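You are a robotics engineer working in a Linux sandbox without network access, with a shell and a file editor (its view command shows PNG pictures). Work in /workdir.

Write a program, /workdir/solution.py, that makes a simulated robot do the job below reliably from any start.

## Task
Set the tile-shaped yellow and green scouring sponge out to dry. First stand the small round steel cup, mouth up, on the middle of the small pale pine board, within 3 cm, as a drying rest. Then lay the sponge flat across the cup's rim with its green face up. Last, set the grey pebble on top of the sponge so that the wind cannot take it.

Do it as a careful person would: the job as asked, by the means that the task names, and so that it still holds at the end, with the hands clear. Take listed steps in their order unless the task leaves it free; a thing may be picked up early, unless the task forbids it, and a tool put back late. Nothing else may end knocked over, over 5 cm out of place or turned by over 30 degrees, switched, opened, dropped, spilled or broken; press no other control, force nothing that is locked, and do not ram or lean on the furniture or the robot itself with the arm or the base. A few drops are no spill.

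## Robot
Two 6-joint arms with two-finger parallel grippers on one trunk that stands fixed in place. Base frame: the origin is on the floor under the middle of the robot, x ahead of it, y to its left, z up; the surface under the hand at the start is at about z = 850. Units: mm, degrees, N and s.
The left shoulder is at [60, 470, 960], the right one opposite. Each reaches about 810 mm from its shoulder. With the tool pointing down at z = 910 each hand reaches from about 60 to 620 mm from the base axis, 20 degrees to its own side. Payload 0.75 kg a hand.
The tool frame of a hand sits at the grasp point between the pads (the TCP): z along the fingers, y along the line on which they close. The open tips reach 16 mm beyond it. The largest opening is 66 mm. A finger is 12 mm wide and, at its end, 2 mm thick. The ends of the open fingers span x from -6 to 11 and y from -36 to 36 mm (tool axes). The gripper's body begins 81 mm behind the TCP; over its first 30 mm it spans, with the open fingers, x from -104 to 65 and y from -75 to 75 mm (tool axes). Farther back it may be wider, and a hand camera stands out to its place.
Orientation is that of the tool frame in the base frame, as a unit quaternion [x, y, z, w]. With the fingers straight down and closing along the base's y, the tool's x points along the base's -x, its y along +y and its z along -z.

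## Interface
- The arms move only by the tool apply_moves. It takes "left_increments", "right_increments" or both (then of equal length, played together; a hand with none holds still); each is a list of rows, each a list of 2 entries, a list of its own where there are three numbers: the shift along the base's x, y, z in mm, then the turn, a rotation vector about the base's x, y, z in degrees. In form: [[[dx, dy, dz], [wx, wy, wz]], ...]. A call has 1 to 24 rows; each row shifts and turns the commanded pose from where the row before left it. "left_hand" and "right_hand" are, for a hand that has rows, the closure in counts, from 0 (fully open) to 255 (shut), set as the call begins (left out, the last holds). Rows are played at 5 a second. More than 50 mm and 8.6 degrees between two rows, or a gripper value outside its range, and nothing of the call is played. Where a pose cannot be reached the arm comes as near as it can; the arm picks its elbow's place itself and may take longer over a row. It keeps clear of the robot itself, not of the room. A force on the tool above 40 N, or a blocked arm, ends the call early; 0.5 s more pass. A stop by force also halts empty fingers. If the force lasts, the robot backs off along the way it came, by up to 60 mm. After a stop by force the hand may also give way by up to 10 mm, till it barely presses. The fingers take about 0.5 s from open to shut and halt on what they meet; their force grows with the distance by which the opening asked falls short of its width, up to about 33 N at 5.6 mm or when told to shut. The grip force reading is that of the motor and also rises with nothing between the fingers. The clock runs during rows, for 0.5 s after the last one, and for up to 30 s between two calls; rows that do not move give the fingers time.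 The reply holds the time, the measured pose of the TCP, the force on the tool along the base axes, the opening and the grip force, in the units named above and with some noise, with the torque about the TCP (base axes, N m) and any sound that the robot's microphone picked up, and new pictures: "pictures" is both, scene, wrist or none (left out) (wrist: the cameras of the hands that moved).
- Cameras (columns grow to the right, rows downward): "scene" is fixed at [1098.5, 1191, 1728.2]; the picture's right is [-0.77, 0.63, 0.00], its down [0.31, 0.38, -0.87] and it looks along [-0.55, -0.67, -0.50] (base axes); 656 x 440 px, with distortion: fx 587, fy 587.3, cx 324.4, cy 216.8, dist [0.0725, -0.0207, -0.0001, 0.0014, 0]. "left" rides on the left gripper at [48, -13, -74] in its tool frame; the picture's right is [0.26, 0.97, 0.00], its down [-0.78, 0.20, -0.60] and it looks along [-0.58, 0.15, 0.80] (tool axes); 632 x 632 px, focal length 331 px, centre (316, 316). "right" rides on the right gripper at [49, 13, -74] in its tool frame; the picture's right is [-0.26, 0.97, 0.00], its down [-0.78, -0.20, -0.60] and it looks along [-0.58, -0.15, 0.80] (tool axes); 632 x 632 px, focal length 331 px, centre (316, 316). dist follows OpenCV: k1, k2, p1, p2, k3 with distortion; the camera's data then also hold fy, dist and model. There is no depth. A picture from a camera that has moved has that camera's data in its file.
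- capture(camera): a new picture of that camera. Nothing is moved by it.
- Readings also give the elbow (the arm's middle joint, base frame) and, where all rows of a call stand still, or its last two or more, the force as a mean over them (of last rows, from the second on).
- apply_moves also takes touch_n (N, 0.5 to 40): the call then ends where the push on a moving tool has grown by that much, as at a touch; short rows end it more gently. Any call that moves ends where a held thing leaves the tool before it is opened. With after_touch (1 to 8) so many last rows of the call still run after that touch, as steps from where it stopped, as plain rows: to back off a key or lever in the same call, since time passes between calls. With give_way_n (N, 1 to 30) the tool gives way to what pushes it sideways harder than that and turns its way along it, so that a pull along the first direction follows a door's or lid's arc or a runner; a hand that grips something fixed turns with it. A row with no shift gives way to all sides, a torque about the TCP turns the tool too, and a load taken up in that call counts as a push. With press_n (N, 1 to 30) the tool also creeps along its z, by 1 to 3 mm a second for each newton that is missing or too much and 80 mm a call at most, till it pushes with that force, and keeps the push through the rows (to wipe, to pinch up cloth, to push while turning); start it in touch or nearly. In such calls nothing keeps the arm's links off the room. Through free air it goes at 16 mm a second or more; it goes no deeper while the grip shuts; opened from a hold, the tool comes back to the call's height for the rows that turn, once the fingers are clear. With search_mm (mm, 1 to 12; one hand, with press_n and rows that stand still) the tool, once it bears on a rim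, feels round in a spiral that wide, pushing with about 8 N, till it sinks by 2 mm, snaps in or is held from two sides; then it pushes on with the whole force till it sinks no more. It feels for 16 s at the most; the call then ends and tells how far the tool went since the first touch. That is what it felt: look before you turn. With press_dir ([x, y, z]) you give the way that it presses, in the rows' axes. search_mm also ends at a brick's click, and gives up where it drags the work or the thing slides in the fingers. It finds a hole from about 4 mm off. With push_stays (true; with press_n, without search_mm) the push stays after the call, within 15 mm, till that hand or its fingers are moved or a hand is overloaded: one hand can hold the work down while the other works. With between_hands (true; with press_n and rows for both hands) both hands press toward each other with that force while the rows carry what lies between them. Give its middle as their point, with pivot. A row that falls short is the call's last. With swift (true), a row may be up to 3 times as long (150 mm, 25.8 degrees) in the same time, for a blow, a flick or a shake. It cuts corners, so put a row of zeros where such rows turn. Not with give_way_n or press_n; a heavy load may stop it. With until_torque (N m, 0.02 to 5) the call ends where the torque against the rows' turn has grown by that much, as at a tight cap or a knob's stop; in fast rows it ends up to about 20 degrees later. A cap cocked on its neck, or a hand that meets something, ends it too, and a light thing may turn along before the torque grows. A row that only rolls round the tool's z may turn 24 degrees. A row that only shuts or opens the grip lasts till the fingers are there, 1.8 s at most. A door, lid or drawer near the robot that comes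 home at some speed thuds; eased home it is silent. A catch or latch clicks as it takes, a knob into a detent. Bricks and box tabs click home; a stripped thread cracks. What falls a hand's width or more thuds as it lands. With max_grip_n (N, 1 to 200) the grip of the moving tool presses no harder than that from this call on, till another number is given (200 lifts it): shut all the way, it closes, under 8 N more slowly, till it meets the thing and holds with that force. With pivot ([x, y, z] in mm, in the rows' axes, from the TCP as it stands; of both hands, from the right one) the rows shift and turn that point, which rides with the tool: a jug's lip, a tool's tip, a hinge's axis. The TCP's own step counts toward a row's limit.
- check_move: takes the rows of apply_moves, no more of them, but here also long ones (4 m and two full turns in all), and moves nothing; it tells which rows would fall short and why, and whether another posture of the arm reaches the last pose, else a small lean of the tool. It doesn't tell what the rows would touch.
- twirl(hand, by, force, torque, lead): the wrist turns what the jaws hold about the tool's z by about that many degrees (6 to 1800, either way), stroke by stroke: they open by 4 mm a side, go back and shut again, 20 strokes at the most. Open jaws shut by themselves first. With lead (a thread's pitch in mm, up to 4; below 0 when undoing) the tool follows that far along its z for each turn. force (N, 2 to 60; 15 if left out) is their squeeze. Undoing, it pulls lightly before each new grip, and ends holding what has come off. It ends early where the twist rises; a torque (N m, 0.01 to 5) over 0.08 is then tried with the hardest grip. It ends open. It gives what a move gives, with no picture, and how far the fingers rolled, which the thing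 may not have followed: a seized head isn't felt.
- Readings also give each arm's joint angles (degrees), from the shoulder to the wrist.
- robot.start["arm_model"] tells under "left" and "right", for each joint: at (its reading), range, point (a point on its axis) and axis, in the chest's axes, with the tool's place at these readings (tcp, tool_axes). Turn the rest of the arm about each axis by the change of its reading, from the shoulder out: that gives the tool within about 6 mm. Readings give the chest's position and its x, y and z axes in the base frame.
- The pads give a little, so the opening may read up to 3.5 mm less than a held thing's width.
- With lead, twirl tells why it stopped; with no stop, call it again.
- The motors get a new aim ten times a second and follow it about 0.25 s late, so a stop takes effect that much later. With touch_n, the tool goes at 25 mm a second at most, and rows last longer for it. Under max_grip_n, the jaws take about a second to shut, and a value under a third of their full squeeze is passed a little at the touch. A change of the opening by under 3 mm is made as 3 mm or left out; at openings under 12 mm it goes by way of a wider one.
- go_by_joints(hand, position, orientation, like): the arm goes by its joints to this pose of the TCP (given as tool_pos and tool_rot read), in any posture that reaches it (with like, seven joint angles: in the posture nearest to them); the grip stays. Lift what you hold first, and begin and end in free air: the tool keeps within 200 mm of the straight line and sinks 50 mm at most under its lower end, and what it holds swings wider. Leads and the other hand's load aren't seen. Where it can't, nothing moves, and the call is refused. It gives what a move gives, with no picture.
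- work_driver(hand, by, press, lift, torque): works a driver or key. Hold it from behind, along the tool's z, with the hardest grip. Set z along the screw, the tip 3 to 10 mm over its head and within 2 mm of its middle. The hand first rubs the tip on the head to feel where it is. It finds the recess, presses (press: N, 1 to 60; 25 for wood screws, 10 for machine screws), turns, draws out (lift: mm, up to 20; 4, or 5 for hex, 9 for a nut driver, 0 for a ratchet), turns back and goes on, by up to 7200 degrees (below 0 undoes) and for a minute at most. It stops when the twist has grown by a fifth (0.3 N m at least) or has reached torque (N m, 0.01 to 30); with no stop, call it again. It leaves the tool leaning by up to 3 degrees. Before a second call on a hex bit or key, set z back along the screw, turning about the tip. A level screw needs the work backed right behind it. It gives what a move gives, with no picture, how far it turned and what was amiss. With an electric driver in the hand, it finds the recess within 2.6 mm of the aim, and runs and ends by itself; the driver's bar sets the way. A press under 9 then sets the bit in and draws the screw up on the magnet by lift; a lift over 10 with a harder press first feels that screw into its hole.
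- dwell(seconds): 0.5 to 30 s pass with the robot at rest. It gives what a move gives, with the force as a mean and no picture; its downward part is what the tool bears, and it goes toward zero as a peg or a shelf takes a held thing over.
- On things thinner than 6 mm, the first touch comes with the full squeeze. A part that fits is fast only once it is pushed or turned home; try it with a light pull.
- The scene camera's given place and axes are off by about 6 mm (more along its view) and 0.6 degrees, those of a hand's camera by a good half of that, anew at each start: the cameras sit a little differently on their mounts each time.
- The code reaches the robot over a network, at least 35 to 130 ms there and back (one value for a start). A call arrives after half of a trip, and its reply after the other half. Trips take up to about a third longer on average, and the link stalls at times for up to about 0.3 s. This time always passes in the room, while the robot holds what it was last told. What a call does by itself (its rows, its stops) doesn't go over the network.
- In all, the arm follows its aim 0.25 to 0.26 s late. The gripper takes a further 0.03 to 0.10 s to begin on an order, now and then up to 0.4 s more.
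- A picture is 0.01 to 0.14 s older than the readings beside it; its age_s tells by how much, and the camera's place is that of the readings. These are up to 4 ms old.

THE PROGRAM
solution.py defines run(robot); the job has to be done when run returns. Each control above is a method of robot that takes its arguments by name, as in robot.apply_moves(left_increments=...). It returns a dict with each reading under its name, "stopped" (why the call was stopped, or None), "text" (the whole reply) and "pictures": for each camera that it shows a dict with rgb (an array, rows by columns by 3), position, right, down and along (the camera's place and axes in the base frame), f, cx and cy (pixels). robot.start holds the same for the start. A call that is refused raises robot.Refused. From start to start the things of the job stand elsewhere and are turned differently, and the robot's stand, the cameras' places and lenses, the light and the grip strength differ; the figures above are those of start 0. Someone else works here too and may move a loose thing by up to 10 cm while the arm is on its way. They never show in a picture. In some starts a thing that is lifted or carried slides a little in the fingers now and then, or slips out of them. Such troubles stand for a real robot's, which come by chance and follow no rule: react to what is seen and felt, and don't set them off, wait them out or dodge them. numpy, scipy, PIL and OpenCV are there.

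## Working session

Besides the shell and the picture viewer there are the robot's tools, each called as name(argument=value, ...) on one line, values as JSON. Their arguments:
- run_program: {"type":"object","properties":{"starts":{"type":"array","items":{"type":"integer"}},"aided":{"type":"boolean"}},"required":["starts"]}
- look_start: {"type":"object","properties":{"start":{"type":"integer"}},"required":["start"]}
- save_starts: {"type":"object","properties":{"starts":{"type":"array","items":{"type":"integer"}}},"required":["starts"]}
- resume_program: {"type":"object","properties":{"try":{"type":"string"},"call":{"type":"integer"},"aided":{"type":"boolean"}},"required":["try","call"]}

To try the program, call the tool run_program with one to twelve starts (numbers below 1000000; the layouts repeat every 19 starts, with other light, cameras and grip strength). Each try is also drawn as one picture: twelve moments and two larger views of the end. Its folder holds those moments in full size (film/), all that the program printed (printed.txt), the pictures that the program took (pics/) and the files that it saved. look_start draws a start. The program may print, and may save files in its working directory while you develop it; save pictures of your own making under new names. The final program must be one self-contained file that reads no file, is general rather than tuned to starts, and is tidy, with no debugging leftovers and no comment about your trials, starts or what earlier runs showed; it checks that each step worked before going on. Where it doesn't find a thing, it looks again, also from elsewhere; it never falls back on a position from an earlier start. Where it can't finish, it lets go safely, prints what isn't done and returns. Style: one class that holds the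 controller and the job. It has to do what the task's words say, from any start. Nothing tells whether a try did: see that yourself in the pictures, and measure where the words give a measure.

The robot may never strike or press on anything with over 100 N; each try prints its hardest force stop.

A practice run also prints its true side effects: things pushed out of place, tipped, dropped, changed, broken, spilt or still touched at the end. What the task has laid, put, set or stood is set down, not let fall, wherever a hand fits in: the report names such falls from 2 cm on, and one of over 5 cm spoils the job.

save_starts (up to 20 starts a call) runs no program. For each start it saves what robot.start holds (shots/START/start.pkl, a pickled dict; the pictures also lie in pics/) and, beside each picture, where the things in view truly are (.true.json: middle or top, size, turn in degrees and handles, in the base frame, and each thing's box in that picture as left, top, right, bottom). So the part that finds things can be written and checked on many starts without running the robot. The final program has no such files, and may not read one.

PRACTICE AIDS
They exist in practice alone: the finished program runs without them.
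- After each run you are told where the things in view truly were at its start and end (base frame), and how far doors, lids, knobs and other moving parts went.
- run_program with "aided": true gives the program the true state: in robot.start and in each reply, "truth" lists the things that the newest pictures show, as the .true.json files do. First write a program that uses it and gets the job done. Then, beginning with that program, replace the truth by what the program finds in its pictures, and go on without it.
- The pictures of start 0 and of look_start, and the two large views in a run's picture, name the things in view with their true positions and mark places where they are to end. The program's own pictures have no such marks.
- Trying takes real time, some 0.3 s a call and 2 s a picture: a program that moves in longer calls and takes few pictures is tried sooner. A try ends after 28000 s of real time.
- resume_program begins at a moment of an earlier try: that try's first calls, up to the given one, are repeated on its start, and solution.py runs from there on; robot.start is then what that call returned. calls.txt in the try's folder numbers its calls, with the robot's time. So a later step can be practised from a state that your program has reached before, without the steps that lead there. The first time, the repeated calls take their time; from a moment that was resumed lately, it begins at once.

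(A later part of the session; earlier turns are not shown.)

View /workdir/pics/m0.png

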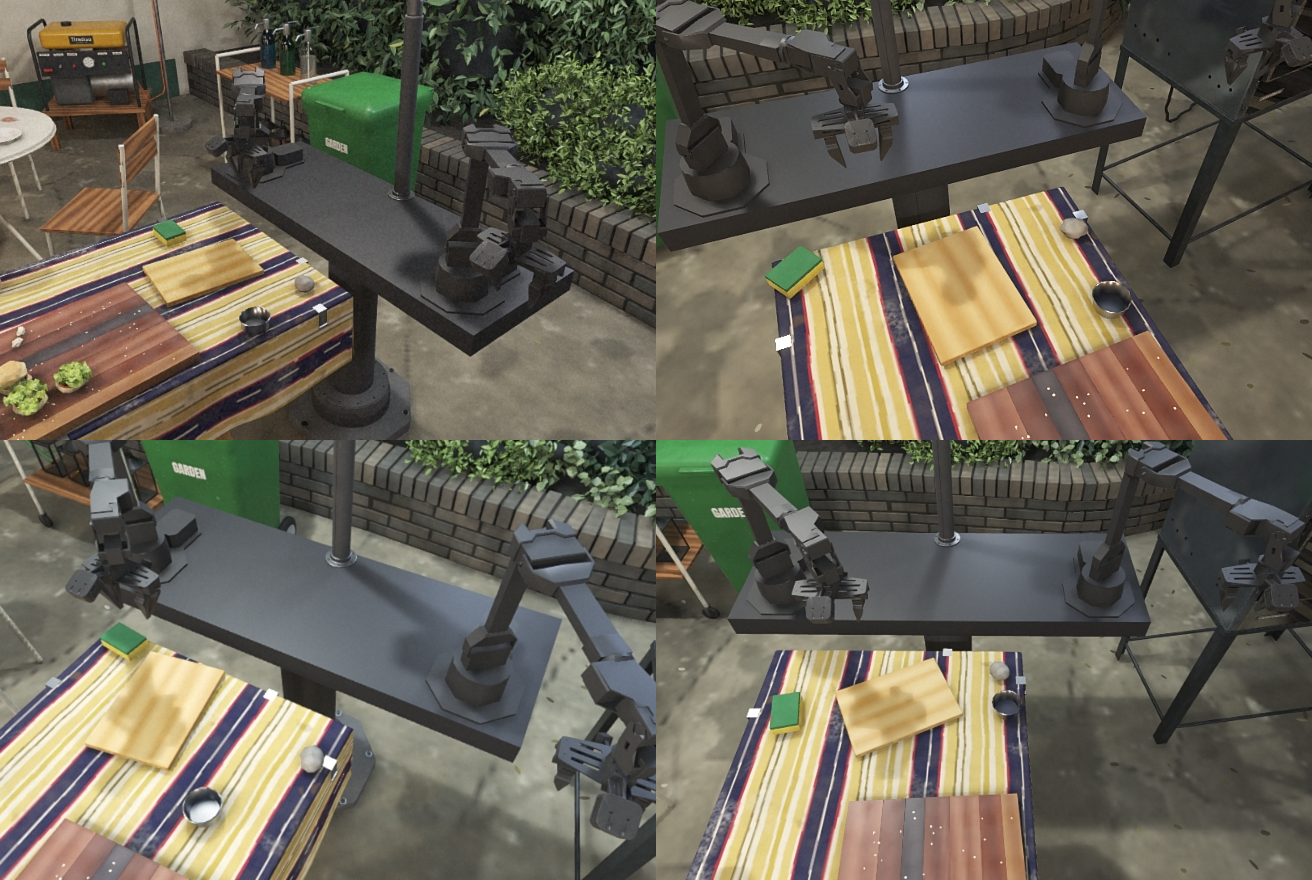

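View /workdir/pics/m4.png

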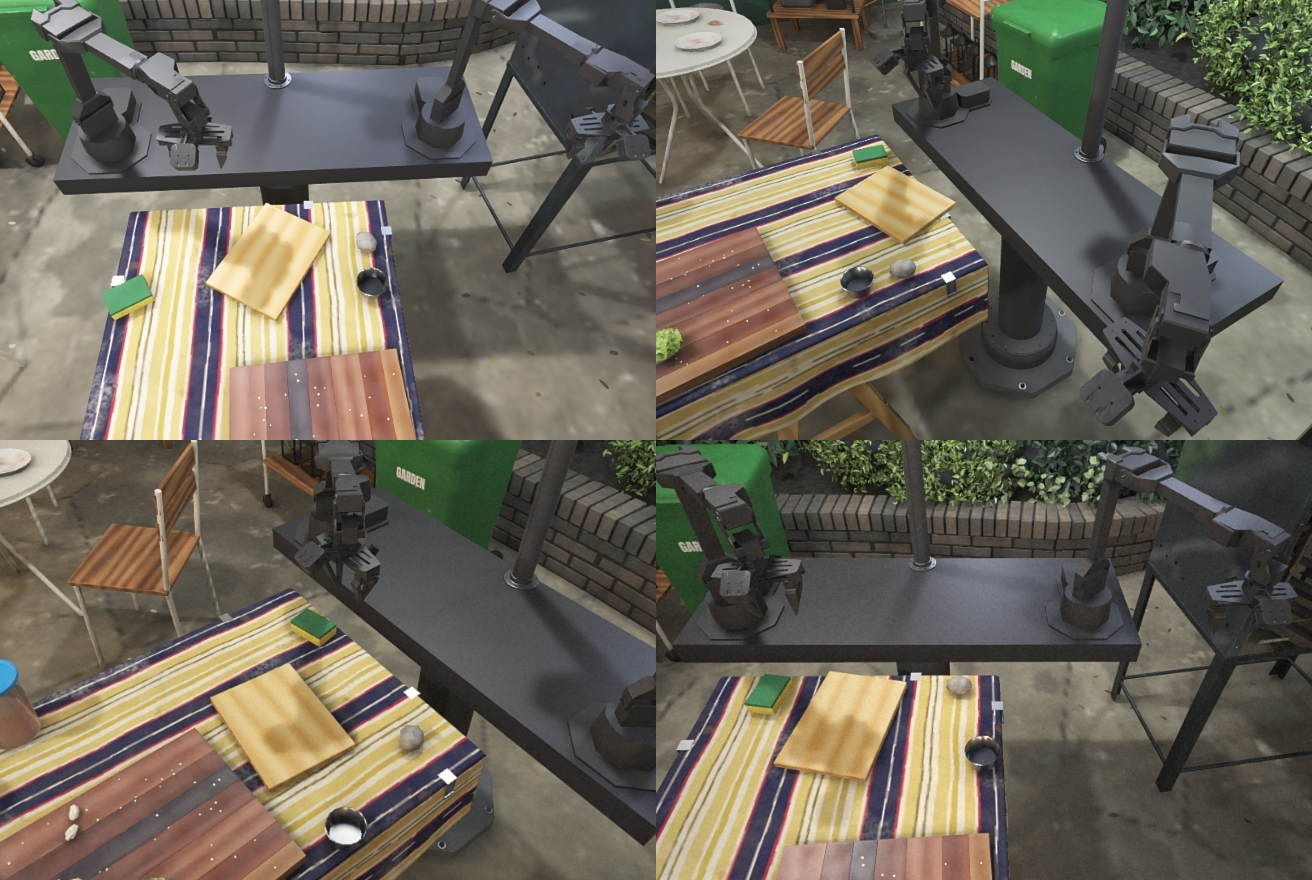

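View /workdir/pics/m8.png

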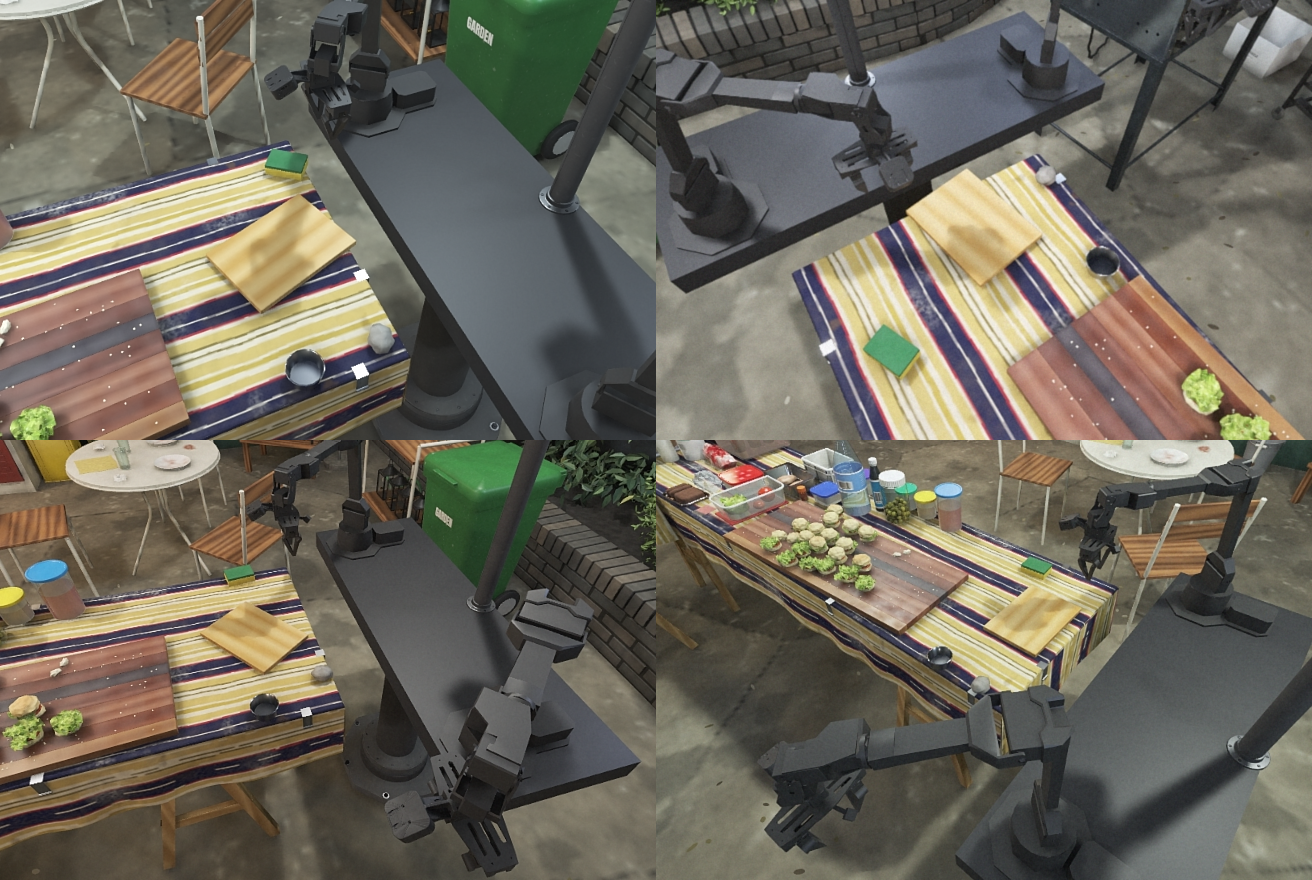

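View /workdir/pics/m12.png

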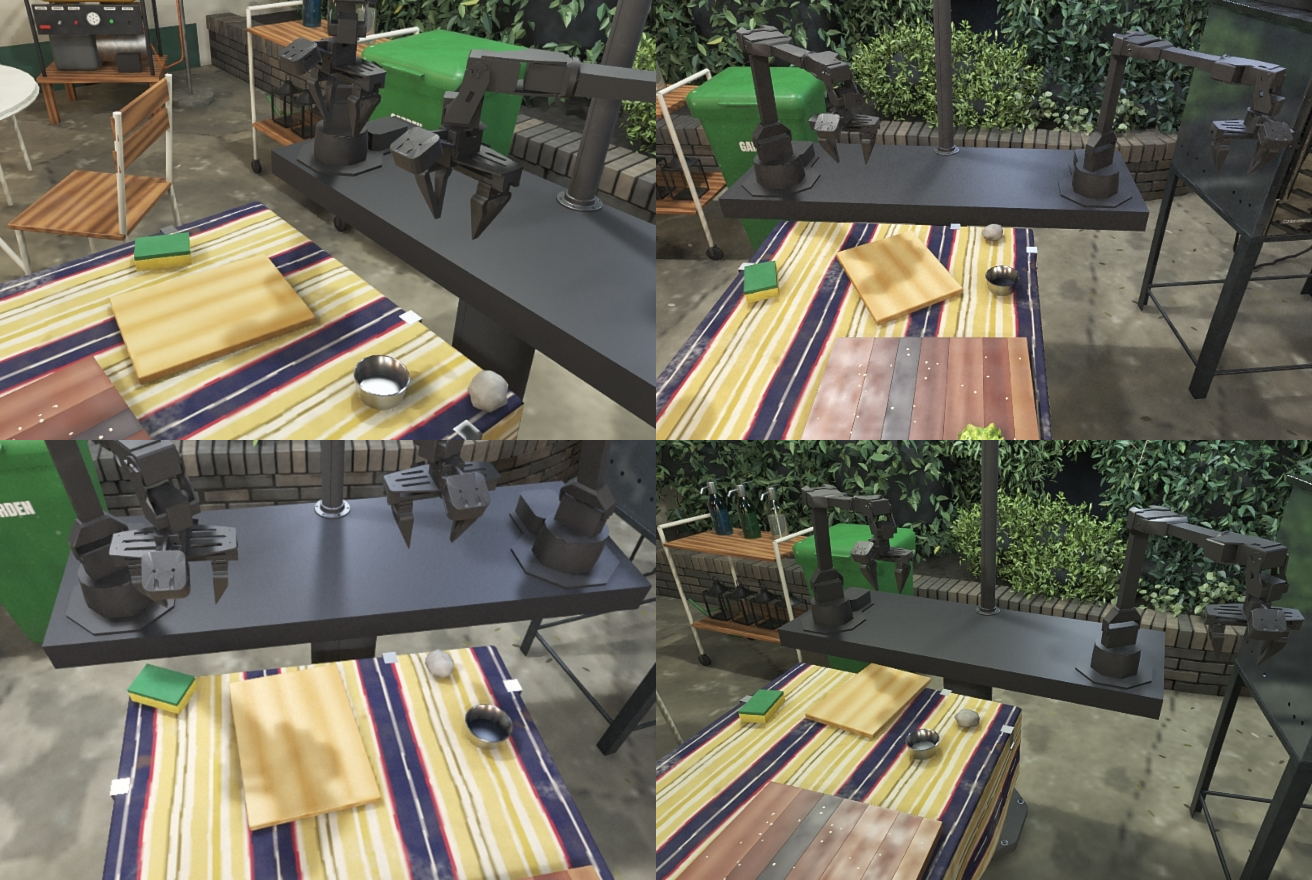

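View /workdir/pics/m16.png

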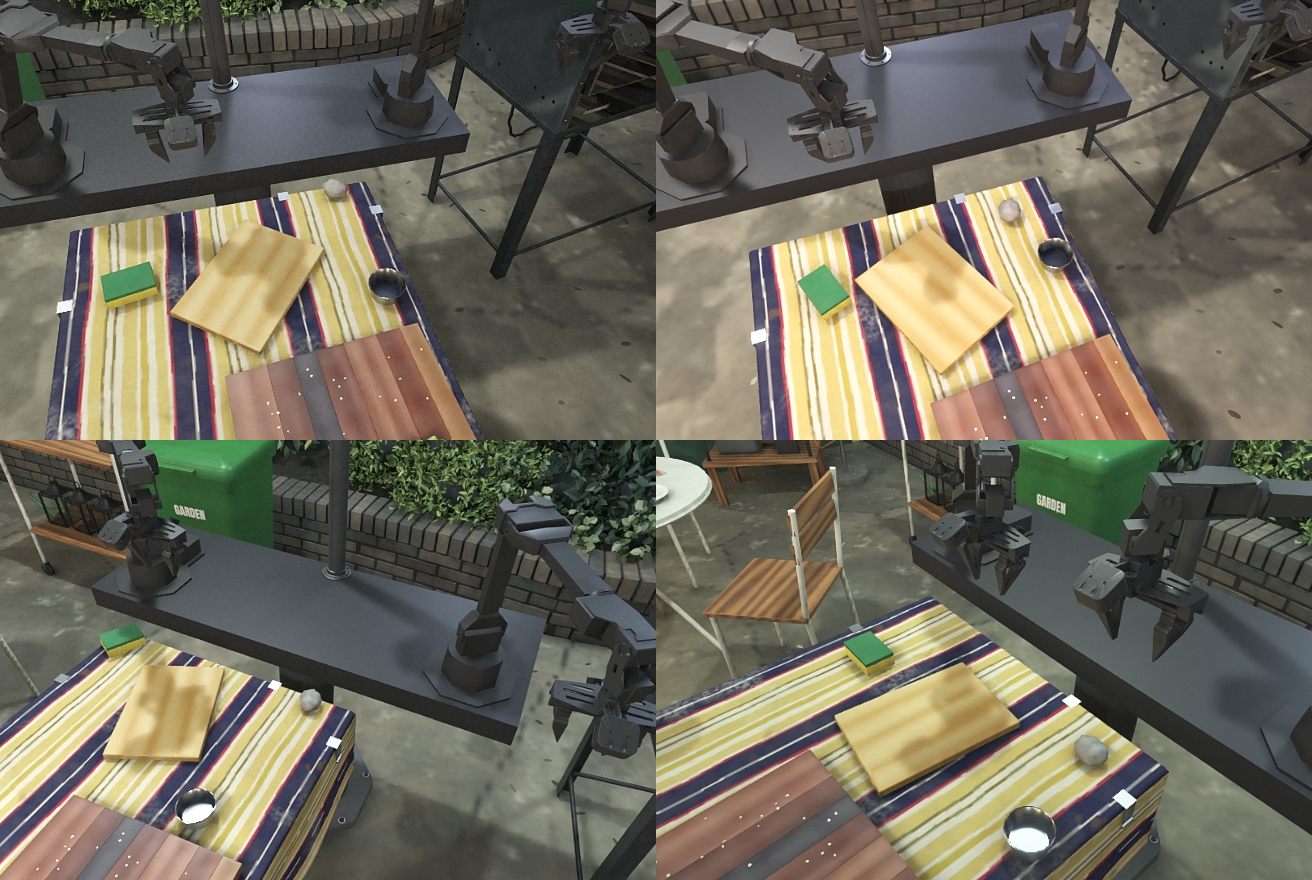

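```bash
cd /workdir; cat > crops.py <<'E'
import pickle,json,numpy as np,cv2
for name,fn in (('pastry ring','cup'),('cloth weight','peb'),('scouring sponge','spo')):
    L=[]
    for i in range(20):
        im=cv2.imread(f'shots/{i}/pics/000_scene.png')
        t=[o for o in json.load(open(f'shots/{i}/pics/000_scene.true.json'))['things'] if o['name']==name][0]
        b=t['box']; cx,cy=(b[0]+b[2])/2,(b[1]+b[3])/2; r=max(b[2]-b[0],b[3]-b[1])*0.9
        k=260/(2*r)
        M=np.array([[k,0,130-k*cx],[0,k,130-k*cy]])
        c=cv2.warpAffine(im,M,(260,260),flags=cv2.INTER_CUBIC)
        cv2.putText(c,str(i),(3,20),0,0.7,(255,255,0),2)
        L.append(c)
    cv2.imwrite(f'pics/c_{fn}.png',np.vstack([np.hstack(L[j:j+5]) for j in range(0,20,5)]))
E
python3 crops.py
```

```text
(no output)
```

View /workdir/pics/c_cup.png

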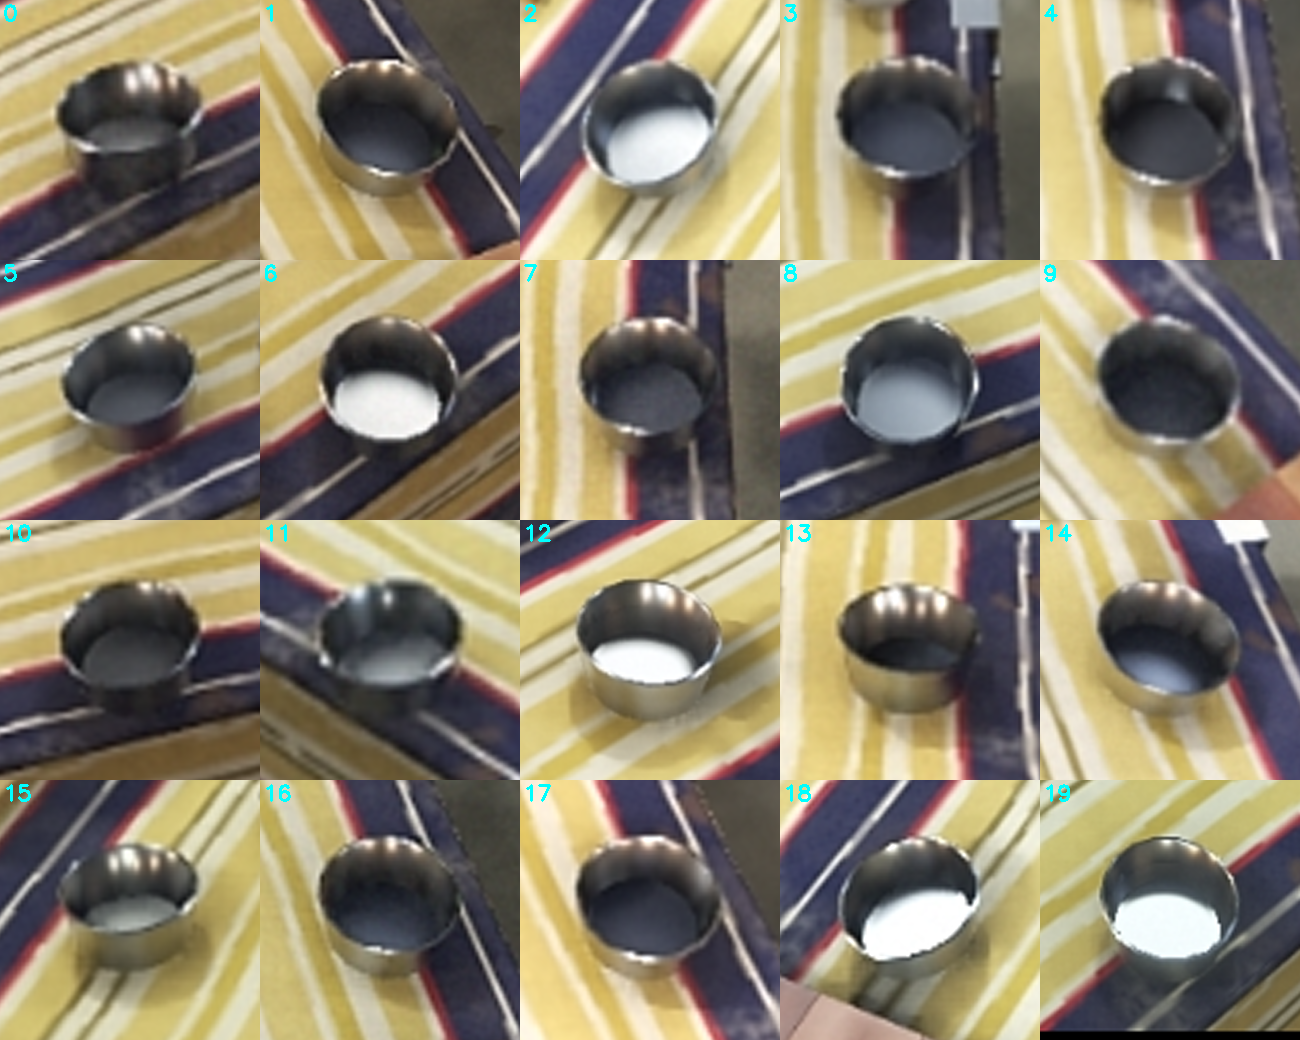

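View /workdir/pics/c_peb.png

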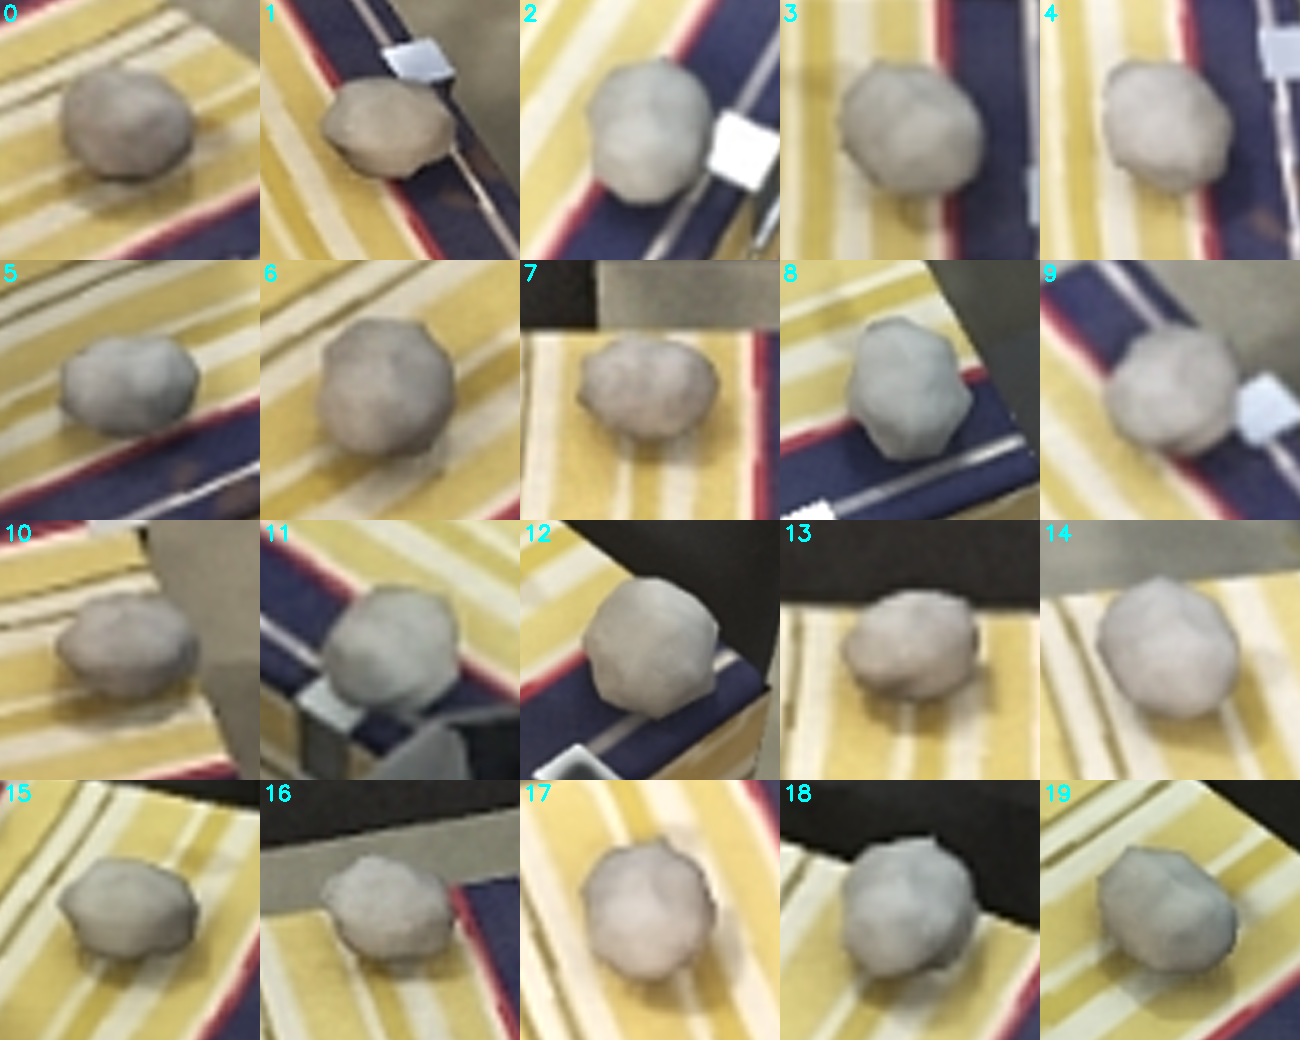

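```bash
cd /workdir; cat > lib.py <<'E'
import pickle,json,numpy as np,cv2
from scipy.spatial.transform import Rotation as Rot
def proj(p,P):
    P=np.atleast_2d(P)-p['position']
    R=np.array([p['right'],p['down'],p['along']])
    c=P@R.T
    x,y=c[:,0]/c[:,2],c[:,1]/c[:,2]
    if 'dist' in p:
        k1,k2,p1,p2,k3=p['dist']; r2=x*x+y*y; k=1+k1*r2+k2*r2*r2+k3*r2**3
        x,y=x*k+2*p1*x*y+p2*(r2+2*x*x),y*k+p1*(r2+2*y*y)+2*p2*x*y
    return np.c_[p['f']*x+p['cx'],p.get('fy',p['f'])*y+p['cy']]
def truth(i):
    return {o['name']:o for o in json.load(open(f'shots/{i}/pics/000_scene.true.json'))['things']}
def start(i): return pickle.load(open(f'shots/{i}/start.pkl','rb'))
def board_corners(o,z=865):
    a=np.radians(o['yaw']); u=np.array([np.cos(a),np.sin(a),0]); v=np.array([-np.sin(a),np.cos(a),0])
    c=np.array([o['centre'][0],o['centre'][1],z])
    return np.array([c+u*95*s+v*130*t for s,t in((1,1),(1,-1),(-1,-1),(-1,1))])
E
cat > a1.py <<'E'
from lib import *
L=[]
for i in range(20):
    s=start(i);t=truth(i)
    d=lambda n,y:round(np.hypot(t[n]['centre'][0]-60,t[n]['centre'][1]-y))
    print(i,{n[:6]:(d(n,470),d(n,-470)) for n in t},s['pictures']['right']['f'],s['pictures']['right'].get('dist'),s['pictures']['right']['rgb'].shape)
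    for c in('right',):
        p=s['pictures'][c]; im=p['rgb'][...,::-1].copy()
        cv2.polylines(im,[proj(p,board_corners(t['pine board'])).round().astype(np.int32)],True,(255,0,255),2)
        cv2.polylines(im,[proj(p,np.array(t['scouring sponge']['corners'])).round().astype(np.int32)],True,(255,0,255),2)
        L.append(cv2.resize(im,(420,420),interpolation=cv2.INTER_AREA))
cv2.imwrite('pics/r0.png',np.vstack([np.hstack(L[j:j+4]) for j in range(0,12,4)]))
E
python3 a1.py
```

```text
0 {'pastry': (532, 899), 'pine b': (668, 677), 'scouri': (826, 535), 'cloth ': (397, 772)} 331.0 None (632, 632, 3)
1 {'pastry': (668, 922), 'pine b': (708, 655), 'scouri': (875, 374), 'cloth ': (491, 823)} 331.0 None (632, 632, 3)
2 {'pastry': (647, 790), 'pine b': (704, 525), 'scouri': (822, 326), 'cloth ': (424, 793)} 331.0 None (632, 632, 3)
3 {'pastry': (516, 778), 'pine b': (692, 570), 'scouri': (923, 468), 'cloth ': (443, 712)} 331.0 None (632, 632, 3)
4 {'pastry': (557, 842), 'pine b': (635, 606), 'scouri': (940, 508), 'cloth ': (458, 781)} 331.0 None (632, 632, 3)
5 {'pastry': (614, 805), 'pine b': (642, 517), 'scouri': (826, 363), 'cloth ': (526, 754)} 331.0 None (632, 632, 3)
6 {'pastry': (591, 952), 'pine b': (680, 720), 'scouri': (691, 436), 'cloth ': (421, 770)} 331.0 None (632, 632, 3)
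7 {'pastry': (559, 813), 'pine b': (695, 531), 'scouri': (822, 363), 'cloth ': (446, 669)} 331.0 None (632, 632, 3)
8 {'pastry': (518, 789), 'pine b': (680, 532), 'scouri': (845, 315), 'cloth ': (402, 709)} 331.0 None (632, 632, 3)
9 {'pastry': (646, 885), 'pine b': (569, 598), 'scouri': (903, 558), 'cloth ': (398, 780)} 331.0 None (632, 632, 3)
10 {'pastry': (539, 860), 'pine b': (692, 632), 'scouri': (937, 477), 'cloth ': (439, 712)} 331.0 None (632, 632, 3)
11 {'pastry': (528, 862), 'pine b': (650, 553), 'scouri': (904, 541), 'cloth ': (398, 793)} 331.0 None (632, 632, 3)
12 {'pastry': (533, 766), 'pine b': (789, 649), 'scouri': (928, 565), 'cloth ': (397, 792)} 331.0 None (632, 632, 3)
13 {'pastry': (552, 824), 'pine b': (676, 629), 'scouri': (926, 532), 'cloth ': (415, 708)} 331.0 None (632, 632, 3)
14 {'pastry': (540, 744), 'pine b': (740, 508), 'scouri': (882, 293), 'cloth ': (464, 644)} 331.0 None (632, 632, 3)
15 {'pastry': (625, 787), 'pine b': (675, 549), 'scouri': (925, 545), 'cloth ': (496, 760)} 331.0 None (632, 632, 3)
16 {'pastry': (611, 885), 'pine b': (685, 646), 'scouri': (842, 483), 'cloth ': (384, 716)} 331.0 None (632, 632, 3)
17 {'pastry': (571, 855), 'pine b': (723, 668), 'scouri': (839, 500), 'cloth ': (481, 739)} 331.0 None (632, 632, 3)
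18 {'pastry': (692, 835), 'pine b': (695, 565), 'scouri': (847, 318), 'cloth ': (395, 702)} 331.0 None (632, 632, 3)
19 {'pastry': (532, 899), 'pine b': (668, 677), 'scouri': (826, 535), 'cloth ': (397, 772)} 331.0 None (632, 632, 3)
```

View /workdir/pics/r0.png

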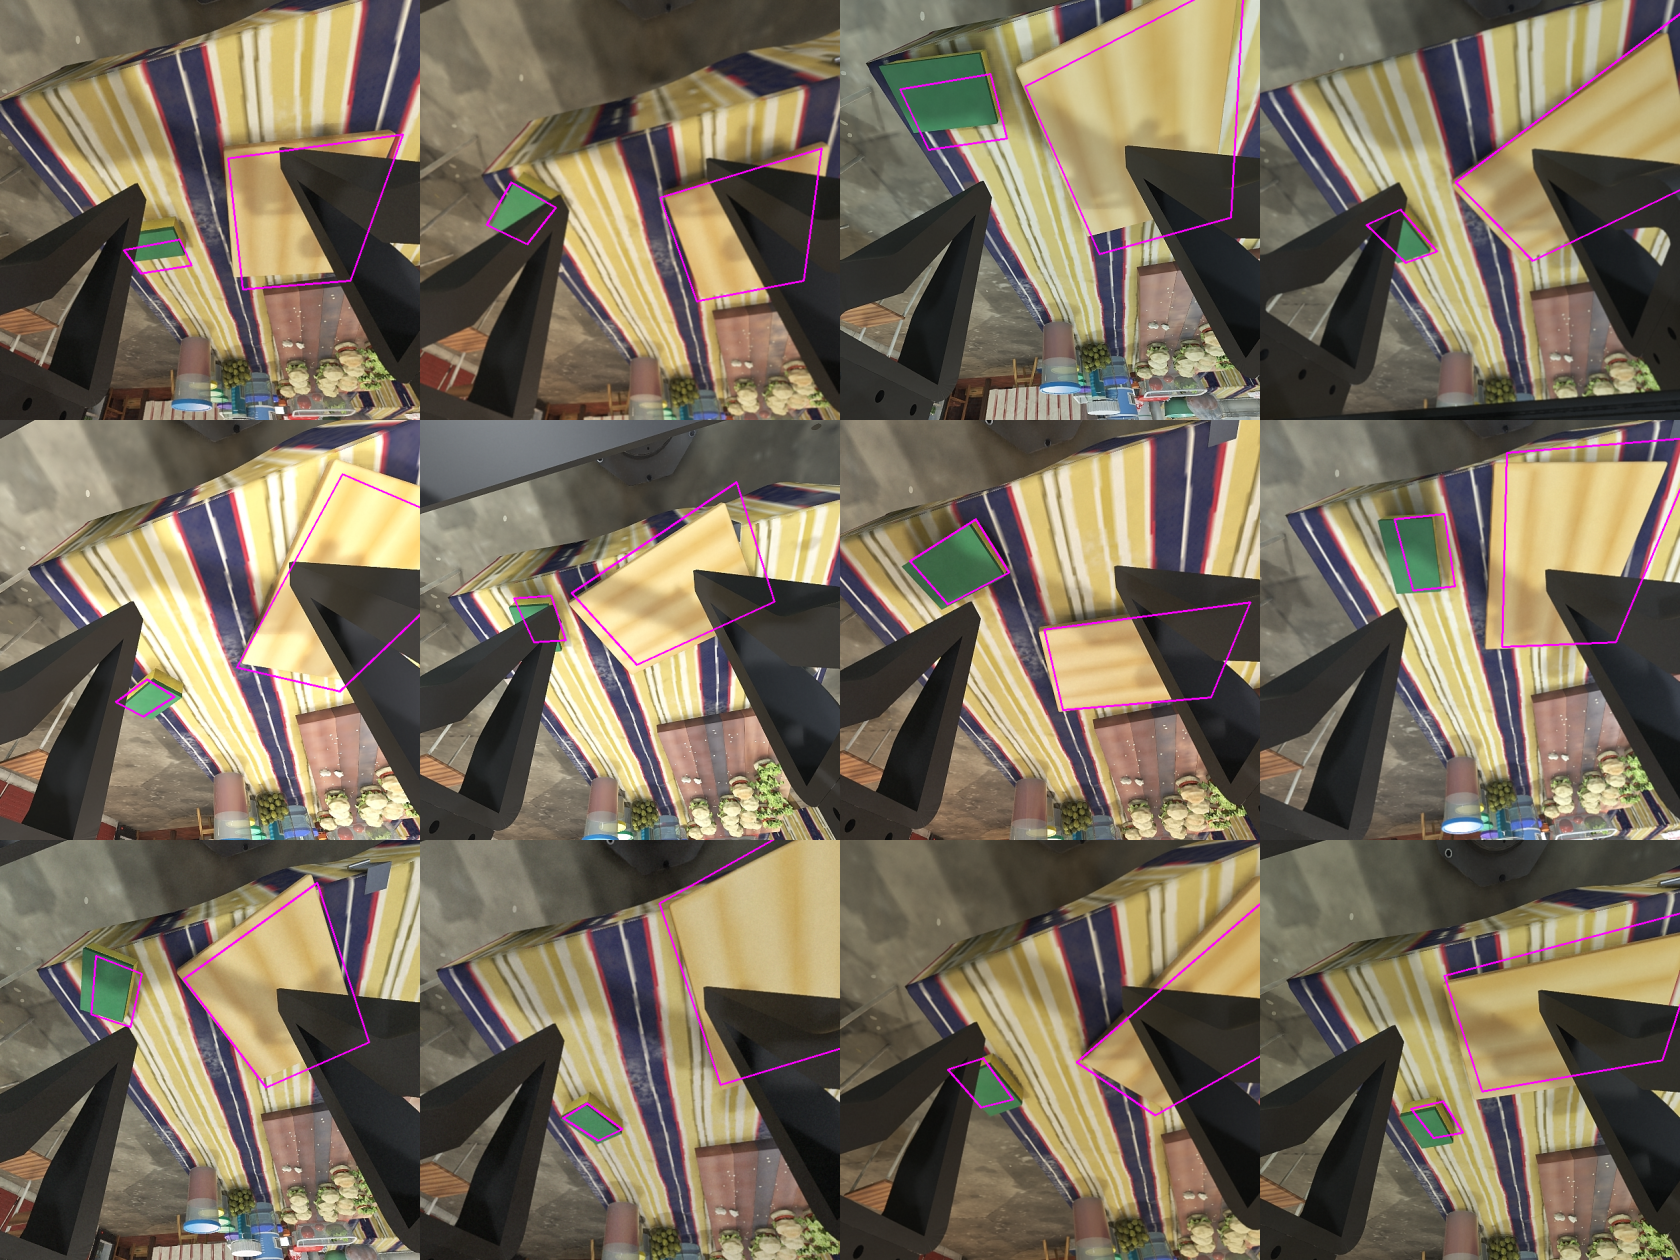

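```bash
cd /workdir; cat > devbase.py <<'E'
import numpy as np, pickle
from scipy.spatial.transform import Rotation as Rot
def tool_R(heading,tilt):
    h,t=np.radians([heading,tilt])
    f=np.array([np.cos(h),np.sin(h),0]); y=np.array([-np.sin(h),np.cos(h),0])
    z=f*np.sin(t)+np.array([0,0,-np.cos(t)])
    return np.c_[np.cross(y,z),y,z]
class Dev:
    def __init__(s,robot):
        s.r=robot; s.last=robot.start; s.log=[('start',robot.start)]
        s.cmd={h:s.pose(h) for h in('left','right')}
        s.T={o['name']:o for o in robot.start.get('truth',[])}
    def pose(s,h): return np.array(s.last[h+'_tool_pos']),Rot.from_quat(s.last[h+'_tool_rot']).as_matrix()
    def rec(s,tag,r):
        s.last=r; s.log.append((tag,dict(r,cmd=dict(s.cmd))))
        for o in r.get('truth',[]) or []: s.T[o['name']]=o
    def go(s,h,p,R=None,tag='',step=35,still=1,**kw):
        p0,R0=s.cmd[h]; p=np.array(p,float)
        if R is None: R=R0
        w=Rot.from_matrix(R@R0.T).as_rotvec(degrees=True)
        n=int(max(1,np.ceil(np.linalg.norm(p-p0)/step),np.ceil(np.linalg.norm(w)/7)))
        rows=[[list((p-p0)/n),list(w/n)]]*n+[[[0,0,0],[0,0,0]]]*still
        s.cmd[h]=(p,R)
        while rows:
            k=dict(kw)
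            if len(rows)>24: k.pop('pictures',None)
            r=s.r.apply_moves(**{h+'_increments':rows[:24]},**k); rows=rows[24:]
            s.rec(tag,r)
            if r['stopped']: break
        pm,Rm=s.pose(h)
        print(tag,h,'t',r['time'],'cmd',p.round(1),'err',(pm-p).round(1),Rot.from_matrix(Rm@R.T).as_rotvec(degrees=True).round(1),'F',r[h+'_wrist_force'],'w',r[h+'_grip_width'],r[h+'_grasp_force'],r['stopped'] or '')
        return r
    def save(s):
        for t,r in s.log:
            pass
        pickle.dump(s.log,open('log.pkl','wb'))
E
cat devbase.py > solution.py; cat >> solution.py <<'E'
def run(robot):
    d=Dev(robot)
    print(robot.start.keys()); print(robot.start['truth'])
    SH={'left':np.array([60,470]),'right':np.array([60,-470])}
    def head(h,c): v=np.array(c[:2])-SH[h]; return np.degrees(np.arctan2(v[1],v[0]))
    try:
        d.go('right',[330,-450,1060],tool_R(0,0),'park')
        for h,n in(('left','pastry ring'),('left','cloth weight'),('left','pine board')):
            c=np.array(d.T[n]['centre']); a=head(h,c); f=np.array([np.cos(np.radians(a)),np.sin(np.radians(a)),0])
            if n!='pine board':
                d.go(h,c+[0,0,130]-60*f,tool_R(a,0),n+' t0 high',pictures='wrist')
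                d.go(h,c+[0,0,50],tool_R(a,0),n+' t0 low',pictures='wrist')
            else: d.go(h,c+[0,0,130]-160*f,tool_R(a,0),n+' t0 high',pictures='wrist')
            d.go(h,c+[0,0,100]-100*f,tool_R(a,40),n+' t40 high',pictures='wrist')
            d.go(h,c+[0,0,50]-40*f,tool_R(a,40),n+' t40 low',pictures='both')
            d.go(h,c+[0,0,130]-60*f,tool_R(a,30),'up')
        print(d.last['text'])
        c=np.array(d.T['pine board']['centre'])
        d.go(h,c+[0,0,50]-40*f,tool_R(a,40),'pre',left_hand=255,pictures='wrist')
        for z in range(40,0,-4):
            r=d.go(h,c+[0,0,z]-40*f,None,'down',still=2)
        d.go(h,c+[0,0,50]-40*f,None,'up',pictures='wrist')
        r=d.go(h,c+[0,0,-5]-40*f,None,'touch',step=3,touch_n=4,pictures='wrist'); print(r['text'])
        r=robot.apply_moves(left_increments=[[[0,0,0],[0,0,0]]]*3); d.rec('still',r); print(r['text'])
        r=robot.apply_moves(left_increments=[[[0,0,20],[0,0,0]]]*3); d.rec('up60',r); print(r['text'])
        d.cmd['left']=d.pose('left')
        d.go(h,[330,450,1060],tool_R(0,0),'park',left_hand=0)
        h='right';n='scouring sponge';c=np.array(d.T[n]['centre']); k=np.array(d.T[n]['corners']); e=k[1]-k[0]
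        if np.linalg.norm(e)<70: e=k[2]-k[1]
        a=np.degrees(np.arctan2(e[1],e[0])); a=head(h,c)+(a-head(h,c)+90)%180-90; f=np.array([np.cos(np.radians(a)),np.sin(np.radians(a)),0])
        d.go(h,c+[0,0,130]-60*f,tool_R(a,0),n+' t0 high',pictures='wrist')
        d.go(h,c+[0,0,50],tool_R(a,0),n+' t0 low',pictures='wrist')
        d.go(h,c+[0,0,100]-100*f,tool_R(a,40),n+' t40 high',pictures='wrist')
        d.go(h,c+[0,0,50]-40*f,tool_R(a,40),n+' t40 low',pictures='both')
        print(robot.check_move(right_increments=[[[400,0,0],[0,0,0]]]))
        print(robot.check_move(right_increments=[[[10,0,0],[0,0,0]]]))
        r=robot.capture(camera='scene'); print(r.keys(), r['text'])
    finally: d.save()
E
```

```text
(no output)
```

run_program(starts=[0], aided=true)

```text
start 0: the program ran to its end; ended at 58 s after 38 calls; force stops 0; side effects: none; picture: runs/002_start0/film.png
truly, at the start (base frame, mm): pastry ring middle [557.0, 279.0, 865.0], turned -51.0 degrees; pine board middle [541.0, 7.0, 857.0], turned -96.0 degrees; scouring sponge middle [528.0, -211.0, 865.0]; cloth weight middle [379.0, 233.0, 867.0], turned 81.0 degrees
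truly, at the end (base frame, mm): pastry ring middle [557.0, 279.0, 865.0], turned -51.0 degrees; pine board middle [540.0, 9.0, 857.0], turned -96.0 degrees; scouring sponge middle [528.0, -211.0, 865.0]; cloth weight middle [379.0, 233.0, 867.0], turned 81.0 degrees
70.0, -170.0]
chest position: [0.1, 0.0, 959.9]
chest axes: [[1.0, 0.0, 0.0], [0.0, 1.0, 0.0], [0.0, 0.0, 1.0]]
park left t 49.2 cmd [ 330.  450. 1060.] err [ 4.  -5.  24.3] [-0.2 -1.7 -0.5] F [2.2, -2.2, -6.3] w 66.0 0.0 
scouring sponge t0 high right t 52.6 cmd [ 528. -271.  995.] err [-1.4 -0.9 -1.5] [-0.1  1.9 -0.4] F [-11.2, -4.8, -1.2] w 66.0 0.0 
scouring sponge t0 low right t 54.0 cmd [ 528. -211.  915.] err [ 0.6 -2.3  3. ] [0.  1.5 0. ] F [-4.4, -4.7, 3.9] w 66.0 0.1 
scouring sponge t40 high right t 56.0 cmd [ 528. -311.  965.] err [  1.7   1.  -15.4] [-0.4  2.7  0.5] F [21.4, 2.9, -2.5] w 66.0 0.0 
scouring sponge t40 low right t 57.3 cmd [ 528. -251.  915.] err [-0.2 -0.6  6. ] [0.  0.6 0.8] F [3.0, -0.7, 5.2] w 66.0 0.1 
{'stopped': None, 'text': 'right hand would fall short: row 1 (row 1: the arm is stretched; short by 282.0 mm and 0.0 degrees; no clear posture reaches the last pose from here)', 'right hand would fall short': 'row 1 (row 1: the arm is stretched; short by 282.0 mm and 0.0 degrees; no clear posture reaches the last pose from here)', 'truth': [{'name': 'pastry ring', 'centre': [557.0, 279.0, 865.0], 'size': [72.0, 62.0, 31.0], 'yaw': -51.0, 'tilt': 0, 'foot_top_z': [850.0, 881.0]}, {'name': 'pine board', 'centre': [540.0, 9.0, 857.0], 'size': [190.0, 260.0, 15.0], 'yaw': -96.0, 'tilt': 0, 'foot_top_z': [850.0, 865.0]}, {'name': 'scouring sponge', 'centre': [528.0, -211.0, 865.0], 'corners': [[499.0, -167.0, 879.0], [499.0, -255.0, 879.0], [557.0, -255.0, 879.0], [557.0, -167.0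, 879.0]], 'top_z': 880.0}, {'name': 'cloth weight', 'centre': [379.0, 233.0, 867.0], 'size': [60.0, 50.0, 35.0], 'yaw': 81.0, 'tilt': 0, 'foot_top_z': [850.0, 885.0]}], 'pictures': {}}
{'stopped': None, 'text': 'every row is in reach', 'every row is in reach': '', 'truth': [{'name': 'pastry ring', 'centre': [557.0, 279.0, 865.0], 'size': [72.0, 62.0, 31.0], 'yaw': -51.0, 'tilt': 0, 'foot_top_z': [850.0, 881.0]}, {'name': 'pine board', 'centre': [540.0, 9.0, 857.0], 'size': [190.0, 260.0, 15.0], 'yaw': -96.0, 'tilt': 0, 'foot_top_z': [850.0, 865.0]}, {'name': 'scouring sponge', 'centre': [528.0, -211.0, 865.0], 'corners': [[499.0, -167.0, 879.0], [499.0, -255.0, 879.0], [557.0, -255.0, 879.0], [557.0, -167.0, 879.0]], 'top_z': 880.0}, {'name': 'cloth weight', 'centre': [379.0, 233.0, 867.0], 'size': [60.0, 50.0, 35.0], 'yaw': 81.0, 'tilt': 0, 'foot_top_z': [850.0, 885.0]}], 'pictures': {}}
dict_keys(['stopped', 'text', 'taken', 'truth', 'pictures']) taken
```

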